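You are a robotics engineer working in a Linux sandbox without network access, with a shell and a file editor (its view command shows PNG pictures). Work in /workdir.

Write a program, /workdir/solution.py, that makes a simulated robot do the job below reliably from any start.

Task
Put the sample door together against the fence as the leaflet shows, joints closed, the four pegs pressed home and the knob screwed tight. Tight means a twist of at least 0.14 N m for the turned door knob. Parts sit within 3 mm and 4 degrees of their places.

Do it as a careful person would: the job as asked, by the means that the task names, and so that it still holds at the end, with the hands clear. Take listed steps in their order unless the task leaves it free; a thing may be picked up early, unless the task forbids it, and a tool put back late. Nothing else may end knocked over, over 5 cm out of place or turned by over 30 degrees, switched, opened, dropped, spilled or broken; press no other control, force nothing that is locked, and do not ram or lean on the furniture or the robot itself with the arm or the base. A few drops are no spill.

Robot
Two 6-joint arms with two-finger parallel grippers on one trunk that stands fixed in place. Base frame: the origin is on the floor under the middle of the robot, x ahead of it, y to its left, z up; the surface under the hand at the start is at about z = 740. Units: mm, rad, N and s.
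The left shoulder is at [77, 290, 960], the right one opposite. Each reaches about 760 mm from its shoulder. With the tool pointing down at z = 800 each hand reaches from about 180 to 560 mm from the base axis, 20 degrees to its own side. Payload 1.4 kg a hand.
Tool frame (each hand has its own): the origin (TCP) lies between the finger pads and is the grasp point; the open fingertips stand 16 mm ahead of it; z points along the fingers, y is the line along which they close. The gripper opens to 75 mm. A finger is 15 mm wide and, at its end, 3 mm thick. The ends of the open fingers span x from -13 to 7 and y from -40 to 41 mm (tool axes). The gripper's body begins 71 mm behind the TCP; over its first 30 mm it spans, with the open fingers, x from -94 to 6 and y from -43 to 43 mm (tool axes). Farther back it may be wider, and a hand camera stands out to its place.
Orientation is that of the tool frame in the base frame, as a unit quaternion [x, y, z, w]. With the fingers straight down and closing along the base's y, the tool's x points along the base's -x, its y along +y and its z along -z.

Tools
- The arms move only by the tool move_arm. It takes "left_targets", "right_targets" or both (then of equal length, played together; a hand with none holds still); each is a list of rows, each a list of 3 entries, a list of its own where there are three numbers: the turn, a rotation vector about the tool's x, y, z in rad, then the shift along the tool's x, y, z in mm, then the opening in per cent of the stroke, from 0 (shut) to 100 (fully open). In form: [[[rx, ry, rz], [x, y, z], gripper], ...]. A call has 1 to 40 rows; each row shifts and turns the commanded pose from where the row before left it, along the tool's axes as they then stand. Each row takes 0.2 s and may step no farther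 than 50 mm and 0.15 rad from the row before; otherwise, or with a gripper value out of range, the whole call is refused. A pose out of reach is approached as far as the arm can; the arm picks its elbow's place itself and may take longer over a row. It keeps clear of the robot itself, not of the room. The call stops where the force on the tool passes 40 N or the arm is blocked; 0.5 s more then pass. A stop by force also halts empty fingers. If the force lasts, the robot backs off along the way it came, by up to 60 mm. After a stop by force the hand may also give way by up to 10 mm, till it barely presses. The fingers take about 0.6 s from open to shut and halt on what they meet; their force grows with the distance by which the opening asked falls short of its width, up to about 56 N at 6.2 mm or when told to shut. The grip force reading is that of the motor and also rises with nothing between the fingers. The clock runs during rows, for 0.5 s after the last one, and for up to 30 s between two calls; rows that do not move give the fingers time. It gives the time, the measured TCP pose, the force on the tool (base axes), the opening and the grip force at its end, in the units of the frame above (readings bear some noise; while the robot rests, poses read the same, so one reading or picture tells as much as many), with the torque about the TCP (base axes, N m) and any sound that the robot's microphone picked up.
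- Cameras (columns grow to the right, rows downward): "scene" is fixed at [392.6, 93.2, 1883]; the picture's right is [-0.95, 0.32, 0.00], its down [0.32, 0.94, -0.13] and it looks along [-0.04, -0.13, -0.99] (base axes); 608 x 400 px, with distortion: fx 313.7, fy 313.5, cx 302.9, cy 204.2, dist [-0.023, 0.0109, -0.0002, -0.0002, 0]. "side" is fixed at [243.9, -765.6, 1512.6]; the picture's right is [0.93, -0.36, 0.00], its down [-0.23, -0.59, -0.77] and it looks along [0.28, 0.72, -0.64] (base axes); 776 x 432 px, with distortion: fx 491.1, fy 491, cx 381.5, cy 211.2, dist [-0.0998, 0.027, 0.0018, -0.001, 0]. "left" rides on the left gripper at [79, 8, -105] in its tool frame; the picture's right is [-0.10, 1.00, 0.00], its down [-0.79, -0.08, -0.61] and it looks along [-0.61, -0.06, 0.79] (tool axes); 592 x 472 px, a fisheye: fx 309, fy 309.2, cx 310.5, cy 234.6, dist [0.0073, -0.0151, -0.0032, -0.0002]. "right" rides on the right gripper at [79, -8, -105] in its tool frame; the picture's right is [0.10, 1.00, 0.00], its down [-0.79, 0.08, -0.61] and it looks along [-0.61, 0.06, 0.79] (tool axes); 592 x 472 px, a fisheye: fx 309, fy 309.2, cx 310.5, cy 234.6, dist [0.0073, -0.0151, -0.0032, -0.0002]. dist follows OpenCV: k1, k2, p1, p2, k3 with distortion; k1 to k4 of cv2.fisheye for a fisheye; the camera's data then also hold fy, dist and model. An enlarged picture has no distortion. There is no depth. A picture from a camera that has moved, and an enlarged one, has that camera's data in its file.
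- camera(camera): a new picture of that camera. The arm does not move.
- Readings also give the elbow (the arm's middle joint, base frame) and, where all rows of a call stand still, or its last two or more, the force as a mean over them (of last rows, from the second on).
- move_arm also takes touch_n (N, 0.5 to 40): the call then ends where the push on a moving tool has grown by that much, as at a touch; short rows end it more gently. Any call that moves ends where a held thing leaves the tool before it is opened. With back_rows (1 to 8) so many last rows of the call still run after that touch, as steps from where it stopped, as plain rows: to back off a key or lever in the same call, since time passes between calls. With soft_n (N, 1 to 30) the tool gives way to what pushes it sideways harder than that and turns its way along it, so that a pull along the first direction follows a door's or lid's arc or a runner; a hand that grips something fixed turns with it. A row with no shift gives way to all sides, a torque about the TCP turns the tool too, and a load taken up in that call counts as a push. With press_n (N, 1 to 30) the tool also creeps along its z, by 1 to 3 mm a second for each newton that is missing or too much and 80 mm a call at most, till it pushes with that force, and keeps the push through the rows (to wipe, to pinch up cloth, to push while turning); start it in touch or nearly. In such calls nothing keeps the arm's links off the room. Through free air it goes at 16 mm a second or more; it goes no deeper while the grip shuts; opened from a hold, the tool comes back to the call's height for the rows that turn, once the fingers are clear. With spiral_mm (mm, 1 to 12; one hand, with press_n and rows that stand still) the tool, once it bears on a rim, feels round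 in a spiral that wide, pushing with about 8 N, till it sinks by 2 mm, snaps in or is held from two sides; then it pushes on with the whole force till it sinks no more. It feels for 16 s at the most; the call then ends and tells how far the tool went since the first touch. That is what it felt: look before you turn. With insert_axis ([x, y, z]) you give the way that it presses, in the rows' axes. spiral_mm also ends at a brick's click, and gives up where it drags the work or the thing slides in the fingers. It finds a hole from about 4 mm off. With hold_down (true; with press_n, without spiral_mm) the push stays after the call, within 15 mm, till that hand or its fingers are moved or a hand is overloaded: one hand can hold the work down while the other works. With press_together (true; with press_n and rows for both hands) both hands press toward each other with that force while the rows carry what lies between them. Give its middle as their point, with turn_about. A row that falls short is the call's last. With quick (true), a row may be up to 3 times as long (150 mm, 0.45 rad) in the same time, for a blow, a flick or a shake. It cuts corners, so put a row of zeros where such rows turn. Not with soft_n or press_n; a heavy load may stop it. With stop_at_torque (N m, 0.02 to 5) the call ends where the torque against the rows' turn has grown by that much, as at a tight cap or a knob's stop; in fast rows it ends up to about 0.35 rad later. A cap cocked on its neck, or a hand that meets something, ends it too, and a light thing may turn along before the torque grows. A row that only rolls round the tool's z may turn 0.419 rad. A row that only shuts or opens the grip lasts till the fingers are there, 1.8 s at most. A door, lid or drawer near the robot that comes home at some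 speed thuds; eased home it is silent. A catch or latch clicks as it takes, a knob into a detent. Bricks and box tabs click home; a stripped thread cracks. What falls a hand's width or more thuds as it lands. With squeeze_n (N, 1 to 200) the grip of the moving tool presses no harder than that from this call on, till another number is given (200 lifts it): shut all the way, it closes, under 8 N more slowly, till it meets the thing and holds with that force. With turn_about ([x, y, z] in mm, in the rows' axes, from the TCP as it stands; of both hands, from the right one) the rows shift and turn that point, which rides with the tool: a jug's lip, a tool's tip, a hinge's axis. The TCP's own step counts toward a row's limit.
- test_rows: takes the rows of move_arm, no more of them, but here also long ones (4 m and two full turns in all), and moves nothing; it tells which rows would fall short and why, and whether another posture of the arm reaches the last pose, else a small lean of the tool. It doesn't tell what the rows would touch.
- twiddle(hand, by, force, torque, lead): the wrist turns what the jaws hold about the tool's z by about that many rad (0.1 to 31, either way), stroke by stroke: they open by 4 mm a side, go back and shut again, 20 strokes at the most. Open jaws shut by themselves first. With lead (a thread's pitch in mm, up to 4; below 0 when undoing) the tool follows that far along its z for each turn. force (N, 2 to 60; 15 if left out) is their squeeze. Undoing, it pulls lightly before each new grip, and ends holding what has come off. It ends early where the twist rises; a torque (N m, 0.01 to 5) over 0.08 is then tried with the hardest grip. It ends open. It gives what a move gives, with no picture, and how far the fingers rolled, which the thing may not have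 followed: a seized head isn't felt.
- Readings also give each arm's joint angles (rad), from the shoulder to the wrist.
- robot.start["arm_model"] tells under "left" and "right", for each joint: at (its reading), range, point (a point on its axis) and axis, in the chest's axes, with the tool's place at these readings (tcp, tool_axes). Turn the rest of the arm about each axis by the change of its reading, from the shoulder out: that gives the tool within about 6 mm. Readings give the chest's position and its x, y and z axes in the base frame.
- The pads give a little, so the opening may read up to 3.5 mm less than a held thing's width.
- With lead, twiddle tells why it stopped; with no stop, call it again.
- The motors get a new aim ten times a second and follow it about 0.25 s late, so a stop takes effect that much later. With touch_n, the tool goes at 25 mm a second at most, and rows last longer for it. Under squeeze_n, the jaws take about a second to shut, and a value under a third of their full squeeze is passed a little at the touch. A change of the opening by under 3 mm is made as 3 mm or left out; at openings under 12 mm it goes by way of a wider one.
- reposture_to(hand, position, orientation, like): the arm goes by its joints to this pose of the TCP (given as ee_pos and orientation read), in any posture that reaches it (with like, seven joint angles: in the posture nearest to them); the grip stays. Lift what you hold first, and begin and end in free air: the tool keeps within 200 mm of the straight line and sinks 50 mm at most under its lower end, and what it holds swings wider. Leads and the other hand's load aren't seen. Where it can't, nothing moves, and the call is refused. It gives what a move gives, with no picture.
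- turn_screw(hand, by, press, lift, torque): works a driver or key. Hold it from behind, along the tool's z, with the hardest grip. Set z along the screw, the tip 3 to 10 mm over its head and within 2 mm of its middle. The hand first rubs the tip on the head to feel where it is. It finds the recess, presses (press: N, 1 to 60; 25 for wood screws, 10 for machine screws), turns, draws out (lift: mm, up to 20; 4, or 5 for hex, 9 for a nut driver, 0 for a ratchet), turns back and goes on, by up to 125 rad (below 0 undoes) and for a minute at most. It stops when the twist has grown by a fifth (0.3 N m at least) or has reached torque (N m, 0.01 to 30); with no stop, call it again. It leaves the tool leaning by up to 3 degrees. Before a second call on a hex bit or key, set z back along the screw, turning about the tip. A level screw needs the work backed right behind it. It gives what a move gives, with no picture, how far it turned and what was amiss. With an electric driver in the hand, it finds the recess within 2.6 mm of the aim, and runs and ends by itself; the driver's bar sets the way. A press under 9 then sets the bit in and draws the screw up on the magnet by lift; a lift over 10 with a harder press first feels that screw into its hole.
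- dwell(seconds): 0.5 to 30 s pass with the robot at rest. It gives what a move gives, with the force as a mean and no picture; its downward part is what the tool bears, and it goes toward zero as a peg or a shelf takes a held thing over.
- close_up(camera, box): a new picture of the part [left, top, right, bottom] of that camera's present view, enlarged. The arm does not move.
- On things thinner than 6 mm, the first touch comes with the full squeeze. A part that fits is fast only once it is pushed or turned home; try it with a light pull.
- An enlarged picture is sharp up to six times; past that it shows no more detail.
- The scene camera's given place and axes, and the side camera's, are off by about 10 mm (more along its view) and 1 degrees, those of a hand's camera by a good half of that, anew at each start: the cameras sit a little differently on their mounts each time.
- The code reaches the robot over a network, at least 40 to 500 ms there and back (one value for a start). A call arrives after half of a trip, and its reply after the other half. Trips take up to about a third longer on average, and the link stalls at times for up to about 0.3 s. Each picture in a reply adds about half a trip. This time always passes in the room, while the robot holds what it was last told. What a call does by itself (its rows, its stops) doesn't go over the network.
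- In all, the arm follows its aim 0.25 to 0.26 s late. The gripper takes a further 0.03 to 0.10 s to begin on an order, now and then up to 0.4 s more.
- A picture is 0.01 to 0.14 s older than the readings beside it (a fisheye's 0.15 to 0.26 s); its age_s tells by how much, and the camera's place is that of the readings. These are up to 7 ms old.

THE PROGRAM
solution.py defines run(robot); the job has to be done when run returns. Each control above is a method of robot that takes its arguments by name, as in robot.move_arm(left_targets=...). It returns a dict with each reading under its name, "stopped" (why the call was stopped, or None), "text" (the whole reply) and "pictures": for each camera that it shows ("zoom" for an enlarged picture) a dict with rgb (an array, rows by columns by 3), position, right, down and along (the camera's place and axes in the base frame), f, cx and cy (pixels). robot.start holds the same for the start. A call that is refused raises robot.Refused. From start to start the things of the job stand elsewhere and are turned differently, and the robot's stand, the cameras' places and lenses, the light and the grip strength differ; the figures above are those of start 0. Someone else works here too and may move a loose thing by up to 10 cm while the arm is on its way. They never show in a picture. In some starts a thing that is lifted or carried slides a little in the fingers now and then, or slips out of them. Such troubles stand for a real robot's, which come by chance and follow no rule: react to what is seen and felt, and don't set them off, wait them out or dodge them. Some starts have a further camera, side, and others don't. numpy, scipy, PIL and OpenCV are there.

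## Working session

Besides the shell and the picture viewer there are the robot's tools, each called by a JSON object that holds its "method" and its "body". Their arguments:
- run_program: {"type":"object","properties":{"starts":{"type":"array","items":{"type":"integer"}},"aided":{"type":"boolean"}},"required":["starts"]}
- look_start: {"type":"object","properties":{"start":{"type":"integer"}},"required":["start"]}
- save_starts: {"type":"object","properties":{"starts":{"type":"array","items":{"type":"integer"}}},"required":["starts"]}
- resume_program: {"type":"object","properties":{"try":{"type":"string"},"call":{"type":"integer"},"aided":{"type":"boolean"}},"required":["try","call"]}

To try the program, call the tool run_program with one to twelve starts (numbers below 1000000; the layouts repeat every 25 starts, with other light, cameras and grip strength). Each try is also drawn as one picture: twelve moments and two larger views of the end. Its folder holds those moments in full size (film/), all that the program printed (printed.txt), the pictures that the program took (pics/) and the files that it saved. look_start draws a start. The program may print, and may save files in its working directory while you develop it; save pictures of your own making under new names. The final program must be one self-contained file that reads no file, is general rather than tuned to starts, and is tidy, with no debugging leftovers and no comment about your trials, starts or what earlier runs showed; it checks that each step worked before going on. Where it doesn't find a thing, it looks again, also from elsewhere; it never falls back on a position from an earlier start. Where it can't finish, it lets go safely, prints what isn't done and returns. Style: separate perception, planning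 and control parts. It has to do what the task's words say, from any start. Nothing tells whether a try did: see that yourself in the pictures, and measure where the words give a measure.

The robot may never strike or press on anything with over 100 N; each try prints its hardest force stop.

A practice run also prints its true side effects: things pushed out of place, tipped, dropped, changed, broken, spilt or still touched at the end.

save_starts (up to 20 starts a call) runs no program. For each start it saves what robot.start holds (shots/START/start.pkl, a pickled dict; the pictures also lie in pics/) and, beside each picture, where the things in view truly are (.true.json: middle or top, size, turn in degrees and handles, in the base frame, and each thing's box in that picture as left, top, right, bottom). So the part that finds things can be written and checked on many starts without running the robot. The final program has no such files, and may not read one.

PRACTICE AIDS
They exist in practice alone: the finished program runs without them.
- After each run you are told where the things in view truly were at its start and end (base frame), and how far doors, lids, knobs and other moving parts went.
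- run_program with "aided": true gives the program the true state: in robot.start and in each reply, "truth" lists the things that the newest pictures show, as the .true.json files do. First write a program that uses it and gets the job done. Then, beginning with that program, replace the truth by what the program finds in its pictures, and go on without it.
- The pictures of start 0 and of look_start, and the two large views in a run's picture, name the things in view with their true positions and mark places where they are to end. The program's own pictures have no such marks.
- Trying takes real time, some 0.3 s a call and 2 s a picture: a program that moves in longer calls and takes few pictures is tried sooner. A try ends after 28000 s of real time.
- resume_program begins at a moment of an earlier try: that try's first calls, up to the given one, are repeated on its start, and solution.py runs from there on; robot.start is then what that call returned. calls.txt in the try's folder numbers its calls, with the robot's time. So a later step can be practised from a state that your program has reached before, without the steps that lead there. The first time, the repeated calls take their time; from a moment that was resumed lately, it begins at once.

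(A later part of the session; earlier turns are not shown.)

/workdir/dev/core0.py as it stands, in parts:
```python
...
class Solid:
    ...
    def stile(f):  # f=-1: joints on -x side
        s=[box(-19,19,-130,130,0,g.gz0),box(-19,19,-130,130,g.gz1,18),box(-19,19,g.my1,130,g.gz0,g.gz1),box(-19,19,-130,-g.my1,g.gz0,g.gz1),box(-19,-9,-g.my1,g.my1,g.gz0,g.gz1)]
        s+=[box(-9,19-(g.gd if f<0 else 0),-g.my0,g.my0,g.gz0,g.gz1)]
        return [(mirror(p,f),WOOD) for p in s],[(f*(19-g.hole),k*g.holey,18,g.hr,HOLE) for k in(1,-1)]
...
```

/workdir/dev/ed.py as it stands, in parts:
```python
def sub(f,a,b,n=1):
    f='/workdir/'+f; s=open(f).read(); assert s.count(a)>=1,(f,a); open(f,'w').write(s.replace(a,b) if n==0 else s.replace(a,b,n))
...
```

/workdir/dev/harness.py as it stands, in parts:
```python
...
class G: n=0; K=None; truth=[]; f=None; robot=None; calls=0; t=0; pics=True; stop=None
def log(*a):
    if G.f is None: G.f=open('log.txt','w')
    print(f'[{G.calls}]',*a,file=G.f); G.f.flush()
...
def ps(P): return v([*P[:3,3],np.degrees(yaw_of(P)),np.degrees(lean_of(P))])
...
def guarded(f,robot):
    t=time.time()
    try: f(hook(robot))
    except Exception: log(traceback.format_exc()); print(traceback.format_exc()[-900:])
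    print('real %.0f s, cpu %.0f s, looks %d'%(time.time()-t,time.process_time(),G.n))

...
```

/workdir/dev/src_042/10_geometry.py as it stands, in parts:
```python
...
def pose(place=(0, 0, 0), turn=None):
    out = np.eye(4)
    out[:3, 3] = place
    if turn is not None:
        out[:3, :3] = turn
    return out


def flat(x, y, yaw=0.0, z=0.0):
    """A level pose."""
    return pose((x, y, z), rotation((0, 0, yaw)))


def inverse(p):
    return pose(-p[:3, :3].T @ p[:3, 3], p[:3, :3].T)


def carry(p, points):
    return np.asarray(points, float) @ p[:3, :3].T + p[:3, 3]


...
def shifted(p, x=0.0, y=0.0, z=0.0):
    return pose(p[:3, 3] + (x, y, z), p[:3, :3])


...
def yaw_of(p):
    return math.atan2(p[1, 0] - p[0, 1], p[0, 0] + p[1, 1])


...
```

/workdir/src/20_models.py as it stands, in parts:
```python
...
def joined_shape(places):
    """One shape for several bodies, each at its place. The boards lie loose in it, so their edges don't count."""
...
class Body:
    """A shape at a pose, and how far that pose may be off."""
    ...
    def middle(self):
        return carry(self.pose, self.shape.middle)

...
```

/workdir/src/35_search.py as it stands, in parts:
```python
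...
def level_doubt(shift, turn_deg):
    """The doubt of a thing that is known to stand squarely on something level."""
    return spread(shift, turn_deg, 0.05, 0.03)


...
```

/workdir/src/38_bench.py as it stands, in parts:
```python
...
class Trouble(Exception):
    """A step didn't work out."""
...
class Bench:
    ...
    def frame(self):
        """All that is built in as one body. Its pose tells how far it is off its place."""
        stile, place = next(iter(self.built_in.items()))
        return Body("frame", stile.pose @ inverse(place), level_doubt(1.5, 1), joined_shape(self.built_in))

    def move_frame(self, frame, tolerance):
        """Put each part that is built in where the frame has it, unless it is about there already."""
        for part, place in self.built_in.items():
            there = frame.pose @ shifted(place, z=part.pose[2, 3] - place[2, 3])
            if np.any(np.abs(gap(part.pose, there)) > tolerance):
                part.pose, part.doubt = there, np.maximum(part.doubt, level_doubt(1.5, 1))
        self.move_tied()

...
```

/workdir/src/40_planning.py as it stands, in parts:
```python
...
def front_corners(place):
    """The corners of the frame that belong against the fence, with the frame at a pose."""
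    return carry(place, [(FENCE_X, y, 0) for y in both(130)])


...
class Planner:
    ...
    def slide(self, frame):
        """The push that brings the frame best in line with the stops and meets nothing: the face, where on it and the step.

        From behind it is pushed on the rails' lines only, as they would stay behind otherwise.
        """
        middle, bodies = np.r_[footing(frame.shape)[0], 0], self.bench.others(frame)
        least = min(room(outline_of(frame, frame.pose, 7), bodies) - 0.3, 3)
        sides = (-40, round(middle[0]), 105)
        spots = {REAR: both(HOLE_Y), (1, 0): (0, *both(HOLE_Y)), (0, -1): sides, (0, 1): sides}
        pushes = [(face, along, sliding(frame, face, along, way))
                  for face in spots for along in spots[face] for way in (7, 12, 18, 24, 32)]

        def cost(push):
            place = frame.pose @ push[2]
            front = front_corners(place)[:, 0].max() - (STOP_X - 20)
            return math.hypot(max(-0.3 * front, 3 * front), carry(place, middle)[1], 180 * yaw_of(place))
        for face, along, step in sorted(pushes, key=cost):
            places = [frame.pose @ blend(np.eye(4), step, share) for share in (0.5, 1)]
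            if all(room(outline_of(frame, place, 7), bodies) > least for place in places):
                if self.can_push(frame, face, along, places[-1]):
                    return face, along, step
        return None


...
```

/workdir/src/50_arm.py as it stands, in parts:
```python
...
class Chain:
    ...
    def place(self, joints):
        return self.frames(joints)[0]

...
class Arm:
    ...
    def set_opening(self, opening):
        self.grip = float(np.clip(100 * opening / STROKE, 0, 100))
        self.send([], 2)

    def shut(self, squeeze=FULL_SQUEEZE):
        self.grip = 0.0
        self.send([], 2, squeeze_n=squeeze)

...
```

```bash
cd /workdir && sed -n 175,500p src/50_arm.py
```

```text
        """Take in what the picture made of the expected camera."""
        expected = self.slopes @ self.covariance @ self.slopes.T
        gain = self.covariance @ self.slopes.T @ np.linalg.inv(expected)
        self.state = self.state + gain @ gap(self.camera, camera)
        self.covariance = self.covariance - gain @ (expected - covariance) @ gain.T


class Lag:
    """By how much each joint stays behind its command (a Kalman filter).

    The unknowns are how far the robot's command lies from where it is thought to be,
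    each joint's bias and its lag from friction (both in part from the arm's weight).
    """

    def __init__(self, chain):
        self.chain = chain
        self.state = np.r_[np.zeros(18), FRICTION_LAG, np.zeros(6)]
        self.covariance = np.diag(np.r_[np.zeros(6), np.radians(np.full(6, 0.15)), WEIGHT_SAG, 0.25 * FRICTION_LAG,
                                        WEIGHT_SAG] ** 2)

    def factors(self, joints, direction):
        weights = self.chain.weights(joints)
        return np.hstack([np.eye(6), np.diag(weights), np.diag(direction),
                          np.diag(direction * (np.abs(weights) - USUAL_WEIGHTS))])

    def lead(self, joints, direction):
        return self.factors(joints, direction * np.ones(6)) @ self.state[6:]

    def twists(self, joints):
        _, axes, pivots = self.chain.frames(joints)
        return np.vstack([np.cross(pivots, axes).T, axes.T])

    def forget_command(self, joints, doubt):
        twists = self.twists(joints) * doubt
        self.covariance[:6] = self.covariance[:, :6] = 0
        self.covariance[:6, :6] = twists @ twists.T

    def learn(self, joints, lag, direction, way):
        """Take in the lag after a move, and give the correction for the commanded pose.

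        Direction tells which way each joint slid last (0 if it stuck). A lag
        that is far from the expected one comes from a touch and counts little.
        """
        self.covariance[6:12, 6:12] += np.eye(6) * math.radians(0.02 + 0.1 * min(way, 1.0)) ** 2
        rows = np.hstack([-np.linalg.inv(self.twists(joints)), self.factors(joints, direction)])
        noise = np.diag(np.where(direction != 0, SLIP_NOISE, FRICTION_LAG) ** 2)
        expected, surprise = rows @ self.covariance @ rows.T, lag - rows @ self.state
        oddness = surprise @ np.linalg.solve(expected + noise, surprise)
        gain = self.covariance @ rows.T @ np.linalg.inv(expected + noise * max(1.0, oddness / 20) ** 2)
        self.state = self.state + gain @ surprise
        self.covariance = self.covariance - gain @ rows @ self.covariance
        correction = pose(self.state[:3].copy(), rotation(self.state[3:6]))
        self.state[:6] = 0
        return correction


class Arm:
    """Moves one hand to true poses over the kit, in spite of soft joints with friction."""

    def __init__(self, robot, side):
        self.robot = robot
        self.side = side
        self.sign = 1 if side == "left" else -1
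        self.chain = Chain(robot.start, side)
        self.lag = Lag(self.chain)
        self.play = np.zeros(6)
        self.snaps = 0
        self.joints = np.array(robot.start[f"{side}_joint angles"])[JOINTS]
        self.read(robot.start)
        self.find_command(SLIP_NOISE)
        self.grip = 100.0
        self.calibration = None
        self.stated_mount = inverse(self.reading) @ stated_pose(robot.start["pictures"][side])
        self.mount = None
        self.held = None
        self.hold = None
        self.parked = False

    def read(self, reply):
        """Take in a reply. The joints' coarse readings are refined by that of the tool's pose."""
        joints = np.array(reply[f"{self.side}_joint angles"])[JOINTS]
        tool = pose(reply[f"{self.side}_ee_pos"], Rotation.from_quat(reply[f"{self.side}_orientation"]).as_matrix())
        slopes = self.chain.jacobian(joints) / POSE_NOISE[:, None]
        joints += np.linalg.solve(slopes.T @ slopes + np.eye(6) / JOINT_NOISE ** 2,
                                  slopes.T @ (gap(self.chain.place(joints), tool) / POSE_NOISE))
        self.pass_through(joints)
        self.opening = reply[f"{self.side}_gripper_width"]
        self.reading = tool
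        self.snaps += "snap" in str(reply.get("heard"))
        self.reply = reply

    def pass_through(self, joints):
        self.play = np.clip(self.play + (joints - self.joints) / PLAY, -1, 1)
        self.joints = joints

    @property
    def tool(self):
        return self.calibration.tool(self.joints, self.play)

    @property
    def is_shut(self):
        return self.opening < 3

    @property
    def load(self):
        """The pose of what the hand holds."""
        return self.tool @ self.hold

    def joints_for(self, target, near=None):
        joints = self.calibration.joints(target, near, self.play)
        if self.chain.margin(joints) < 0:
            raise Trouble(f"the {self.side} arm can't reach {np.round(target[:3, 3])}")
        return joints

    def slopes(self, point, joints=None):
        """How a point of the tool shifts over the kit, and how the tool turns, with each joint."""
        slopes = self.chain.jacobian(self.joints if joints is None else joints, point)
        return twice(self.calibration.frames()[0][:3, :3].T) @ slopes

    def plunge(self, point):
        """Where a point of the tool goes for each mm of height as the shoulder alone turns."""
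        way = self.slopes(point)[:3, SHOULDER]
        return way / way[2]

    def leaning(self, joints, force, point):
        """By how much the joints have to be led so that a point of the tool pushes with a force (and a torque, N mm)."""
        return self.slopes(point, joints)[:len(force)].T @ force / STIFFNESS

    @property
    def twist(self):
        """The torque (N m) against a clockwise turn about the vertical, with the arm's own friction."""
        return self.reply[f"{self.side}_torque"][2]

    def row(self, target):
        """The row that takes the command to a pose, rounded as the robot takes it."""
        step = inverse(self.commanded) @ target
        turn, shift = rotation_vector(step[:3, :3]).round(4), step[:3, 3].round(1)
        self.commanded = self.commanded @ pose(shift, rotation(turn))
        return [turn.tolist(), shift.tolist(), float(self.grip)]

    def send(self, commands, rest=0, **options):
        """Run through joint commands, one a row, and stand still for some more rows."""
        rows, stride = [], 3.2 if options.get("quick") else 1
        for command in commands:
            whole = gap(self.commanded, self.chain.place(command))
            count = int(max(np.linalg.norm(whole[:3]) / 40, np.linalg.norm(whole[3:]) / 0.13) / stride) + 1
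            rows += [self.row(self.chain.place(joints)) for joints in np.linspace(self.command, command, count + 1)[1:]]
            self.command = command
        rows += [[[0, 0, 0], [0, 0, 0], float(self.grip)]] * rest
        for first in range(0, len(rows), 40):
            self.read(self.robot.move_arm(**{f"{self.side}_targets": rows[first:first + 40]}, **options))
            trouble = self.reply["stopped"] or any("out of reach" in key for key in self.reply)
            if trouble:
                self.find_command(2 * FRICTION_LAG)
            if trouble and (commands or self.held or "left the tool" not in str(self.reply["stopped"])):
                raise Trouble(f"the {self.side} arm stopped short: {self.reply['stopped'] or 'out of reach'}")
            if self.held and self.is_shut:
                raise Trouble(f"the {self.held.kind} has slipped out of the {self.side} hand")

    def find_command(self, doubt):
        """Where the robot has set the command by itself, take it to lie where the arm is."""
        self.command = self.joints + self.lag.lead(self.joints, 0)
        self.commanded = self.chain.place(self.command)
        self.lag.forget_command(self.joints, doubt)

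    def run(self, path, force=None, point=TIP):
        """Follow a path of joint readings. Each joint that is to move is led by its lag, the others rest in the middle.

        A move in touch has a force, with which a point of the tool pushes.
        """
        stops = np.vstack([self.joints, *path])
        directions = np.sign(np.diff(stops, axis=0)) * (np.abs(np.diff(stops, axis=0)) > 1e-5)
        if len(path) > 1:
            path, directions = stops, np.vstack([directions[0], directions])
        self.send([joints + self.lag.lead(joints, direction) + (0 if force is None else self.leaning(joints, force, point))
                   for joints, direction in zip(path, directions)], rest=1)
        moved = (self.joints - np.where(directions[-1] > 0, stops.min(axis=0), stops.max(axis=0))) * directions[-1]
        self.play = np.where(moved > 2 * PLAY, directions[-1], self.play)
        if force is None:
            slid, way = np.where(moved > SLIDING, directions[-1], 0), float(np.linalg.norm(self.joints - stops[0]))
            self.commanded = self.lag.learn(self.joints, self.command - self.joints, slid, way) @ self.commanded
            self.command = self.chain.solve(self.commanded, self.command)

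    def swing(self, target, pace=30.0):
        """Go to a pose with the hand's height and lean kept even: straight with a load, else as the joints like best."""
        start, goal = self.tool, self.joints_for(target)
        count = int(1.3 * max(np.linalg.norm(gap(start, target)[:3]), 300 * np.abs(goal - self.joints).max()) / pace) + 3
        shares = np.arange(1, count + 1) / count
        leans = [pose((0, 0, end[2, 3]), rotation((0, 0, -heading(end))) @ end[:3, :3]) for end in (start, target)]
        path = []
        for share in 0.3 * shares + 0.7 * (3 * shares ** 2 - 2 * shares ** 3):
            plain = self.joints + share * (goal - self.joints)
            tool = self.calibration.tool(plain, self.play)
            over = (blend(start, target, share) if self.held else tool)[:2, 3]
            even = self.calibration.joints(flat(*over, heading(tool)) @ blend(*leans, share), plain, self.play)
            path.append(even if self.chain.margin(even) > 0 else plain)
        self.run(path)
        if np.linalg.norm(self.error(target)[:3]) > 8:
            self.lag.forget_command(self.joints, 2 * FRICTION_LAG)

    def trace(self, targets, force=None, point=TIP):
        path = [self.joints]
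        for target in targets:
            path.append(self.joints_for(target, path[-1]))
        self.run(path[1:], force, point)

    def line(self, target, pace=8.0, force=None, point=TIP):
        """Move the tool straight to a pose."""
        start = self.tool
        whole = gap(start, target)
        count = int(max(np.linalg.norm(whole[:3]), 150 * np.linalg.norm(whole[3:])) / pace) + 1
        self.trace([blend(start, target, share) for share in np.arange(1, count + 1) / count], force, point)

    def orbit(self, start, centre, angle, rise=0.0, force=None):
        """From a pose, turn the tool about the vertical through a point and raise it on the way."""
        count = int(abs(angle) / 0.125) + 1
        self.trace([flat(*centre[:2], share * angle, share * rise) @ shifted(start, *-centre[:2])
                    for share in np.arange(1, count + 1) / count], force, carry(inverse(start), centre))

    def dip(self, depth, point):
        """Lower a point of the tool by the shoulder alone. That way is exact, as no other joint slips."""
        step = np.eye(6)[SHOULDER] * -depth / self.slopes(point)[2, SHOULDER]
        self.run([self.joints + step * share for share in (0.33, 0.67, 1)], NO_FORCE)

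    def drive(self, start, end, direction, limit, tolerance, force):
        """Push something along with the fingertips, from one pose of the tool till they are close to another.

        The push grows as the hand is held back, up to a limit, and the hand is led back to its line as it strays.
        With a force, the push ends that much firmer.
        """
        length = gap(start @ pose(TIP), end @ pose(TIP))[:3] @ direction
        push, lead = 0.0, np.zeros(3)
        for _ in range(40):
            left = self.error(end, TIP)[:3] @ direction
            if left < tolerance or push > limit:
                break
            rest = max(left - PUSHING_PACE, 0.3 * left - tolerance, 0)
            target = shifted(blend(end, start, min(rest / max(length, 0.01), 1)), *direction * min(length - rest, 0))
            self.line(shifted(target, *lead), 5, push * direction)
            error = self.error(target, TIP)[:3]
            give = direction @ self.slopes(TIP)[:3] @ self.leaning(self.joints, direction, TIP)
            push += 0.7 * (error @ direction) / give
            lead = np.clip(lead + 0.5 * (error - direction * (error @ direction)), -5, 5)
        if force and left < tolerance + 2:
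            self.line(shifted(end, *(lead + direction)), 5, (np.clip(push, 0, 3) + force) * direction)

    def can_push(self, joints, force, point):
        """Whether the robot lets the command stay as far beyond the arm as this push needs."""
        lead = gap(self.chain.place(joints), self.chain.place(joints + self.leaning(joints, force, point)))
        return np.linalg.norm(lead[:3]) < 116 and np.linalg.norm(lead[3:]) < math.radians(15.3)

    def push(self, joints, force, point):
        """Push on something fixed, which the tool touches with the joints at these readings."""
        self.send([joints + self.lag.lead(joints, 0) + self.leaning(joints, force, point)], rest=1)

    def thrust(self, joints, steady, peak, point):
        """From a steady push, push harder for a moment."""
        low, high = (joints + self.lag.lead(joints, 0) + self.leaning(joints, force, point) for force in (steady, peak))
        self.send([high, high, low, low], quick=True)

    def relax(self):
        self.run([self.joints], NO_FORCE)

    def error(self, target, point=(0, 0, 0)):
        """The step that would bring a point of the tool to where the target has it."""
        return gap(self.tool @ pose(point), target @ pose(point))

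    def measure(self, tolerance, point, dipping):
        """Turns an error into shares of the tolerance. Before a dip, what counts sideways is where the dip would end."""
        scale = np.eye(6)
        if dipping:
            scale[:2, 2] = -self.plunge(point)[:2]
        return scale / tolerance[:, None]

    def correction(self, error, measure, point):
        """The joint steps likeliest to bring an error within its tolerance. Each joint that moves adds its slip."""
        slopes, wanted = measure @ self.slopes(point), measure @ error
        options = []
        for chosen in np.array(list(itertools.product((False, True), repeat=6)))[1:]:
            step = np.zeros(6)
            step[chosen] = np.linalg.lstsq(slopes[:, chosen], wanted, rcond=None)[0]
            left = wanted - slopes @ step
            scatter = np.linalg.norm(slopes * SLIP_NOISE * np.where(chosen, 1, 0.15), axis=1)
            options.append((np.prod(ndtr((1 - left) / scatter) - ndtr((-1 - left) / scatter)), step))
        return max(options, key=lambda option: option[0])[1]

    def is_at(self, target, tolerance, point=(0, 0, 0), dipping=False):
        return np.abs(self.measure(tolerance, point, dipping) @ self.error(target, point)).max() <= 1

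    def settle(self, target, tolerance, point=(0, 0, 0), dipping=False, tries=8):
        """Correct the pose till a point of the tool is within the tolerance, which widens a little with each try.

        A joint that hasn't moved is led a little farther the next time.
        """
        extra = np.zeros(6)
        for attempt in range(tries):
            if self.is_at(target, tolerance * (1 + 0.08 * attempt), point, dipping):
                return
            step = self.correction(self.error(target, point), self.measure(tolerance, point, dipping), point)
            extra *= extra * step > 0
            before = self.joints
            self.run([before + step + extra])
            stuck = (np.abs(step) > 2 * SLIDING) & ((self.joints - before) * step < 0.3 * step ** 2)
            most = FRICTION_LAG * (0.5 if dipping else 1)
            extra = np.clip(extra + stuck * np.sign(step) * 2 * SLIDING, -most, most)
        error = self.error(target, point)
        if np.linalg.norm(error[:3]) > 5:
            raise Trouble(f"the {self.side} hand is held back by {error[:3].round()} mm")

    def set_opening(self, opening):
        self.grip = float(np.clip(100 * opening / STROKE, 0, 100))
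        self.send([], 2)

    def shut(self, squeeze=FULL_SQUEEZE):
        self.grip = 0.0
        self.send([], 2, squeeze_n=squeeze)

    def picture(self):
        """A picture from the hand's camera, taken at rest."""
        for _ in range(3):
            picture = self.robot.camera(camera=self.side)["pictures"][self.side]
            drift = gap(self.reading, stated_pose(picture) @ inverse(self.stated_mount))
            if np.all(np.abs(drift) < spread(2, 0.6)):
                break
            self.send([], 1)
        return picture
```

```bash
cd /workdir && grep -h "While\|Not done\|finished" runs/043_*/printed.txt | sort | uniq -c | sort -rn | head -30; for d in runs/043_*; do echo $d $(wc -l < $d/calls.txt) $(tail -1 $d/calls.txt | cut -c1-60); done; cat dev/show.sh
```

```text
     10 The door is finished.
      9 While clearing the grooved stile out of the way: there is no free place for the grooved stile.
      3 While pressing peg 4 home: the peg isn't where it was.
      3 While pressing peg 4 home: no hand can take the peg.
      2 While pressing peg 3 home: the peg hasn't snapped in.
      2 While laying the left rail: the right arm stopped short: stopped in row 6 (right hand): the held thing left the tool; the commanded pose is now the measured one.
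      1 While screwing the knob tight: the knob hasn't come tight on its seat.
      1 While pushing the tongued stile home: the tongued stile is stuck.
      1 While pressing peg 4 home: the right arm stopped short: stopped in row 6 (right hand): the held thing left the tool; the commanded pose is now the measured one.
      1 While pressing peg 4 home: the right arm stopped short: out of reach.
      1 While pressing peg 4 home: the kit doesn't show as expected in the right camera.
      1 While pressing peg 4 home: no loose peg is to be seen.
      1 While pressing peg 2 home: the peg isn't where it was.
      1 While laying the tongued stile: the right arm stopped short: stopped in row 8 (right hand): the held thing left the tool; the commanded pose is now the measured one.
      1 While laying the right rail: the right arm stopped short: stopped in row 6 (right hand): the held thing left the tool; the commanded pose is now the measured one.
      1 While laying board 4: the left arm stopped short: stopped in row 12 (left hand): the held thing left the tool; the commanded pose is now the measured one.
      1 While laying board 3: the left arm stopped short: stopped in row 5 (left hand): the held thing left the tool; the commanded pose is now the measured one.
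      1 While laying board 2: the left arm stopped short: stopped in row 6 (left hand): the held thing left the tool; the commanded pose is now the measured one.
      1 While clearing the rail out of the way: the right hand is held back by [-8. -0. -3.] mm.
      1 While clearing the rail out of the way: the right hand is held back by [-7.  0. -4.] mm.
      1 While clearing the rail out of the way: the kit doesn't show as expected in the right camera.
      1 Not done: pressing peg 4 home and the steps after it.
      1 Not done: clearing the grooved stile out of the way and the steps after it.
runs/043_start500 968 968 1855.2 s close_up
runs/043_start503 849 849 1557.9 s close_up
runs/043_start504 955 955 2256.9 s move_arm
runs/043_start505 541 541 940.0 s move_arm
runs/043_start506 755 755 1384.8 s close_up
runs/043_start508 863 863 1638.2 s close_up
runs/043_start511 760 760 1420.8 s close_up
runs/043_start513 787 787 1409.7 s close_up
runs/043_start516 842 842 1438.5 s close_up
runs/043_start518 831 831 1469.4 s close_up
runs/043_start523 940 940 1537.3 s close_up
runs/043_start524 722 722 1297.5 s close_up
#!/bin/bash
# show.sh run from to [grep -v pattern]
awk -F'[][]' -v a=$2 -v b=$3 '$2>=a && $2<=b' /workdir/runs/$1/log.txt | grep -vE "DOOR|survey|inspect${4:+|$4}" | sed -E 's/ F\([^)]*\)//; s/ n[0-9] \|//; s/ d\(([^ ]+ [^ ]+ [^ ]+) [^)]*\)/ d(\1)/; s/ err \(([^ ]+ [^ ]+ [^ ]+) [^)]*\)/ e(\1)/; s/-0\.0/0/g; s/\.0([ )])/\1/g; s/; the commanded pose.*//' | cut -c1-${W:-170}
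```

```bash
cd /workdir && grep -hE "slide|=====|TROUBLE" runs/049_*/log.txt | cut -c1-200 | head -60; cat dev/t_frame.py; cat solution.py
```

```text
[291] look TROUBLE the kit doesn't show as expected in the left camera
[293] look TROUBLE the kit doesn't show as expected in the left camera
[321] slide (-56.1 -100.5 -0.0 43.8 0.0) (0, -1) -40 (1.8 26.5 0.0 -7.8 0.0)
[345] slide (-67.8 -81.8 0.0 36.0 0.0) (0, -1) -40 (1.0 19.9 0.0 -5.8 0.0)
[363] slide (-73.2 -65.9 0.1 30.9 0.0) (1, 0) -110.0 (-3.7 1.9 0.0 -1.7 0.0)
[385] slide (-74.5 -67.0 0.1 31.1 0.0) (-1, 0) 110.0 (17.5 7.3 0.0 -7.8 0.0)
[415] slide (-63.7 -55.4 0.1 25.4 0.0) (0, -1) 62 (0.0 24.0 0.0 -0.0 0.0)
[437] slide (-69.7 -41.9 0.1 27.8 0.0) (0, -1) 62 (0.0 32.0 0.0 -0.0 0.0)
[457] slide (-83.0 -19.4 0.1 30.0 0.0) (1, 0) -110.0 (-16.3 9.6 0.0 -7.8 0.0)
[477] look TROUBLE the kit doesn't show as expected in the left camera
[477] inspect TROUBLE the kit doesn't show as expected in the left camera
[489] slide (-93.0 -20.3 0.1 26.0 0.0) (1, 0) -110.0 (-16.3 9.6 0.0 -7.8 0.0)
[515] slide (-107.7 -22.7 0.1 23.2 0.0) (-1, 0) 110.0 (17.5 7.3 0.0 -7.8 0.0)
[523] line TROUBLE the right arm stopped short: out of reach
[536] slide (-100.9 -24.3 0.2 23.4 0.0) (-1, 0) 110.0 (17.5 7.3 0.0 -7.8 0.0)
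[540] line TROUBLE the right arm stopped short: out of reach
[553] slide (-101.1 -23.8 0.5 23.4 0.0) (-1, 0) 110.0 (17.5 7.3 0.0 -7.8 0.0)
[557] line TROUBLE the right arm stopped short: out of reach
[570] slide (-101.0 -24.1 1.0 23.4 0.0) (-1, 0) 110.0 (17.5 7.3 0.0 -7.8 0.0)
[574] line TROUBLE the right arm stopped short: out of reach
[587] slide (-101.1 -24.5 1.9 23.4 0.0) (-1, 0) 110.0 (17.5 7.3 0.0 -7.8 0.0)
[591] line TROUBLE the right arm stopped short: out of reach
[604] slide (-101.5 -25.0 3.9 23.3 0.0) (-1, 0) 110.0 (17.5 7.3 0.0 -7.8 0.0)
[608] line TROUBLE the right arm stopped short: out of reach
[621] slide (-107.8 -17.2 31.3 21.8 0.0) (-1, 0) 110.0 (17.5 7.3 0.0 -7.8 0.0)
[623] inspect TROUBLE the frame isn't where it was
"""dry run of bring_back with ideal pushes from random displacements"""
import sys; sys.path.insert(0,'/workdir/dev')
from harness import *
import multiprocessing as mp
class R: pass
def one(seed,verbose=False):
    rng=np.random.default_rng(seed); s=seed%25; r=R(); r.start=start_of(s); j=Job(r); w=j.worker; b=w.bench; K,B=truth_world(truth_things(s))
    for a in w.arms: a.calibration=Calibration(a.chain,K)
    b.parts=B[1:]; n=int(rng.choice([3,5,6,7,8]))
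    for p in b.parts: p.doubt=level_doubt(1,1)
    for sl in SLOTS[:n]:
        c=[p for p in b.parts if p.kind==sl.kind and p not in b.built_in] 
        if not c: c=[Body(sl.kind,sl.place,level_doubt(1,1))]; b.parts+=c
        c[0].pose=sl.place; b.built_in[c[0]]=sl.place
    f=b.frame(); bodies=b.others(*b.built_in)
    for _ in range(3000):
        d,a=rng.uniform(40,100),rng.uniform(0,6.3); f.pose=flat(112+d*np.cos(a),d*np.sin(a),rng.uniform(-.8,.8))@flat(-112,0)
        if room(outline_of(f,f.pose,7),bodies)>3 and carry(f.pose,(50,0,0))[0]>-90: break
    else: return f'{seed} none'
    b.move_frame(f,0); p0=ps(f.pose); L=[]
    def shove(part,aim,face,force=0.0,along=0,**k):
        P=aim()
        if not w.planner.can_push(part,face,along,P): raise Trouble(f'cannot {face} {along} {ps(part.pose)}')
        start=part.pose; ov=min(-.5,room(outline_of(part,start,7),bodies)-.01)
        P=blend(start,P,rng.uniform(.8,1.1))@flat(50,0,0)@flat(*rng.normal(0,.4,2),rng.normal(0,.004))@flat(-50,0)
        for t in np.linspace(0,1,12):
            Q=blend(start,P,t); ok=[shifted(Q,y=y) for y in (0,1,-1,2,-2,3,-3)[:7 if carry(part.pose,box((131,),both(130),(0,)))[:,0].max()>104 else 1] if room(outline_of(part,shifted(Q,y=y),7),bodies)>ov]
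            if not ok: break
            part.pose=ok[0]
        L.append(face)
        if verbose: print(face,along,ps(part.pose))
    w.shove=shove; w.inch=lambda part,aim,face,along=0:shove(part,aim,face,0,along); w.survey=lambda:None; w.gather=lambda f:None
    try: j.bring_back(); e='ok' if not j.door.is_astray() else 'ASTRAY'
    except Trouble as t: e=f'FAIL {t} {ps(b.frame().pose)}'
    return f'{seed} K{K[0,3]:.0f} n{n} {p0} {len(L)} {e}'
if __name__=='__main__':
    if len(sys.argv)>1: print(one(int(sys.argv[1]),True))
    else:
        with mp.Pool(2) as p: out=p.map(one,range(60))
        print('\n'.join(o for o in out if not o.endswith('ok'))); ok=[int(o.split()[-2]) for o in out if o.endswith('ok')]; print(len(ok),sorted(ok))
import sys; sys.path.insert(0,'/workdir/dev')
from harness import *
def go(robot):
    j=restore('037_start106/cp_268.pkl'); G.calls=290; b=j.bench; a=j.worker.arms[0]
    a.read(robot.start); a.find_command(2*FRICTION_LAG); a.grip=0.0; a.parked=False
    p=min(b.of_kind('board'),key=lambda p:np.linalg.norm(p.pose[:2,3]-(93,307))); b.parts.remove(p)
    T=pose((95.4,308.8,20.4),rotation((0,0,np.radians(-89.6)))@rotation((0,-np.radians(10.1),0))@DOWN)
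    a.held,a.hold=p,inverse(T)@flat(92.7,306.7); p.doubt=spread(1.5,1.5)
    j.task='laying board 4'
    try: b.look(a)
    except Trouble as e: print(e); j.worker.recover()
    G.stop=lambda j,st: G.calls>1100 or (st and 'tongued' in st[0])
    j.run()
def run(robot): guarded(go, robot)
```

```bash
cd /workdir && cat > /tmp/e1.py <<'EOF'
import sys; sys.path.insert(0,'/workdir/dev')
from ed import *
sub('src/38_bench.py','''        stile, place = next(iter(self.built_in.items()))
        return Body("frame", stile.pose @ inverse(place), level_doubt(1.5, 1), joined_shape(self.built_in))''',
'''        stile, place = next(iter(self.built_in.items()))
        off = stile.pose @ inverse(place)
        return Body("frame", flat(*off[:2, 3], yaw_of(off)), level_doubt(1.5, 1), joined_shape(self.built_in))''')
sub('src/38_bench.py','''            there = frame.pose @ shifted(place, z=part.pose[2, 3] - place[2, 3])''',
'''            there = flat(*frame.pose[:2, 3], yaw_of(frame.pose), part.pose[2, 3] - place[2, 3]) @ place''')
sub('src/40_planning.py','''        sides = (-40, round(middle[0]), 105)''','''        sides = (-40, round(middle[0]) - 15, 105)''')
sub('src/40_planning.py','''            front = front_corners(place)[:, 0].max() - (STOP_X - 20)
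            return math.hypot(max(-0.3 * front, 3 * front), carry(place, middle)[1], 180 * yaw_of(place))''',
'''            front = front_corners(place)[:, 0].max() - (STOP_X - 15)
            overhang = max(-KIT_HALF[0] - 35 - carry(place, frame.shape.corners)[:, 0].min(), 0)
            return math.hypot(max(-0.3 * front, 2 * front), 2 * overhang, carry(place, middle)[1], 180 * yaw_of(place))''')
EOF
python3 /tmp/e1.py && time python3 dev/t_frame.py 2>&1 | tail -20; nproc
```

```text
17 K510 n7 (-43.8 5.4 0.0 -12.1 0.0) 51 FAIL it doesn't go in between the stops (-34.5 -8.7 0.0 3.1 0.0)
26 K460 n8 (-81.9 -51.2 0.0 12.3 0.0) 45 FAIL it doesn't go in between the stops (-32.3 -6.5 0.0 2.1 0.0)
58 [8, 8, 9, 9, 9, 9, 9, 9, 10, 10, 10, 10, 10, 10, 10, 11, 11, 11, 11, 11, 11, 11, 11, 11, 11, 11, 11, 12, 12, 12, 12, 12, 12, 13, 13, 13, 13, 13, 13, 14, 14, 14, 14, 14, 14, 14, 14, 14, 15, 15, 15, 15, 16, 17, 17, 17, 25, 29]
2
real	1m5.864s
user	2m1.935s
sys	0m0.731s
```

```bash
cd /workdir && cp solution.py dev/sol_frame106.py && cat >> dev/harness.py <<'EOF'

def inject_drops(robot,chance,most,seed=None):
    """practice only: let go of a carried part in mid swing"""
    rng=np.random.default_rng(int(abs(sum(robot.start['left_ee_pos'])*1000+robot.start['pictures']['scene']['position'][0]*1000)) if seed is None else seed)
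    run1,swing1=Arm.run,Arm.swing; G.drops=0; G.swinging=False
    def swing(a,*x,**k):
        G.swinging=True
        try: return swing1(a,*x,**k)
        finally: G.swinging=False
    def run(a,path,force=None,point=TIP):
        if G.swinging and a.held and G.drops<most and len(path)>5 and rng.random()<chance.get(a.held.kind,0):
            G.drops+=1; k=int(rng.integers(3,len(path))); run1(a,path[:k]); held=a.held; log('DROP',held.kind,ps(a.load))
            a.held=None; a.set_opening(a.opening+12); a.shut(); a.held=held
            raise Trouble('injected: the held thing left the tool')
        return run1(a,path,force,point)
    Arm.run,Arm.swing=run,swing
    return rng
EOF
cat > dev/sol_drop.py <<'EOF'
import sys; sys.path.insert(0,'/workdir/dev')
from harness import *
def go(robot):
    chance={'peg':.4,'knob':.6}
    rng=inject_drops(robot,chance,4)
    if rng.random()<.6: chance.update({'rail':.2,'board':.12,'tongued stile':.4})
    G.stop=lambda j,st: G.calls>1900
    Job(robot).run()
def run(robot): guarded(go, robot)
EOF
cp dev/sol_drop.py solution.py; python3 dev/t_survey.py 2>&1 | tail -8
```

```text
Still running in the background as job /tmp/bash_jobs.1000/7fc476f89f9c (pid 14618).
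```

```bash
cd /workdir; cat /tmp/bash_jobs.1000/7fc476f89f9c/stdout; cat dev/t_survey.py; cat solution.py
```

```text
043_start523  n13 med [-0.1 -0. ] worst bo [ 0.8 -1.4] z9 f780 32s
043_start524  n13 med [-0.4 -0.3] worst bo [-2.4 -2.5] z9 f1117 34s
044_start106 IndexError('pop from empty list')
045_start106  n7 med [-0.5  1.2] worst gr [231.  295.8] z9 f972 41s
046_start106  n7 med [157.2   0.1] worst gr [230.3 293.2] z9 f972 36s
047_start106  n7 med [157.2   0.1] worst gr [230.3 293.1] z9 f972 37s
048_start106  n7 med [157.2   0.1] worst gr [230.3 293.2] z9 f972 39s
049_start106  n7 med [157.2   0.1] worst gr [230.3 293.2] z9 f972 35s
"""replay the first survey of recorded runs; print errors against the layout's truth"""
import sys; sys.path.insert(0,'/workdir/dev')
from lib import *
import glob,re,multiprocessing as mp
def load(f):
    d=json.load(open(f[:-4]+'.json')); d['rgb']=cv2.imread(f)[...,::-1].copy(); return d
class Fake:
    def __init__(s,run):
        fs=sorted(glob.glob(f'/workdir/runs/{run}/pics/*.png'))
        s.scene=[f for f in fs if f.endswith('scene.png') and '000_' not in f]; s.zoom=[f for f in fs if f.endswith('zoom.png')]
    def camera(s,camera): return {'pictures':{'scene':load(s.scene.pop(0))}}
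    def close_up(s,camera,box): return {'pictures':{'zoom':load(s.zoom.pop(0))}}
def one(run):
    s=int(run.split('start')[1]); K,B=truth_world(truth_things(s))
    b=Bench(Fake(run)); keep=[]; ov=b.overview
    b.overview=lambda:keep.extend(ov()) or keep
    t=time.time()
    try: b.survey()
    except Exception as e: return f'{run} {e!r}'
    errs=[]
    for p in b.parts:
        c=[t for t in B if t.kind==p.kind]
        if p.kind=='peg' or not c: continue
        q=min(c,key=lambda t:np.linalg.norm(t.middle-p.middle)); errs.append((p.kind[:2],q.middle-p.middle,p.middle))
    E=np.array([e[1] for e in errs]); med=np.median(E,axis=0); w=errs[np.abs(E[:,:2]).max(axis=1).argmax()]
    if len(sys.argv)>1: cv2.imwrite(f'/tmp/sv_{run}.jpg',np.hstack([cv2.resize(draw(v,b.bodies,1.5),None,fx=1,fy=1)[:900] if False else cv2.copyMakeBorder(im:=draw(v,b.bodies,1.3),0,800-im.shape[0],0,4,0) for v in keep]))
    return f'{run:13s} n{len(b.parts)} med {med[:2].round(1)} worst {w[0]} {w[1][:2].round(1)} z{w[2][2]:.0f} f{keep[0].focus[0]:.0f} {time.time()-t:.0f}s'
if __name__=='__main__':
    runs=sys.argv[1:] or [r for r in sorted(d.split('/')[-1] for d in glob.glob('/workdir/runs/0*')) if r[:3] in('031','037','039','041') or int(r[:3])>41]
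    with mp.Pool(2) as p:
        for l in p.imap(one,runs): print(l,flush=True)
import sys; sys.path.insert(0,'/workdir/dev')
from harness import *
def go(robot):
    chance={'peg':.4,'knob':.6}
    rng=inject_drops(robot,chance,4)
    if rng.random()<.6: chance.update({'rail':.2,'board':.12,'tongued stile':.4})
    G.stop=lambda j,st: G.calls>1900
    Job(robot).run()
def run(robot): guarded(go, robot)
```

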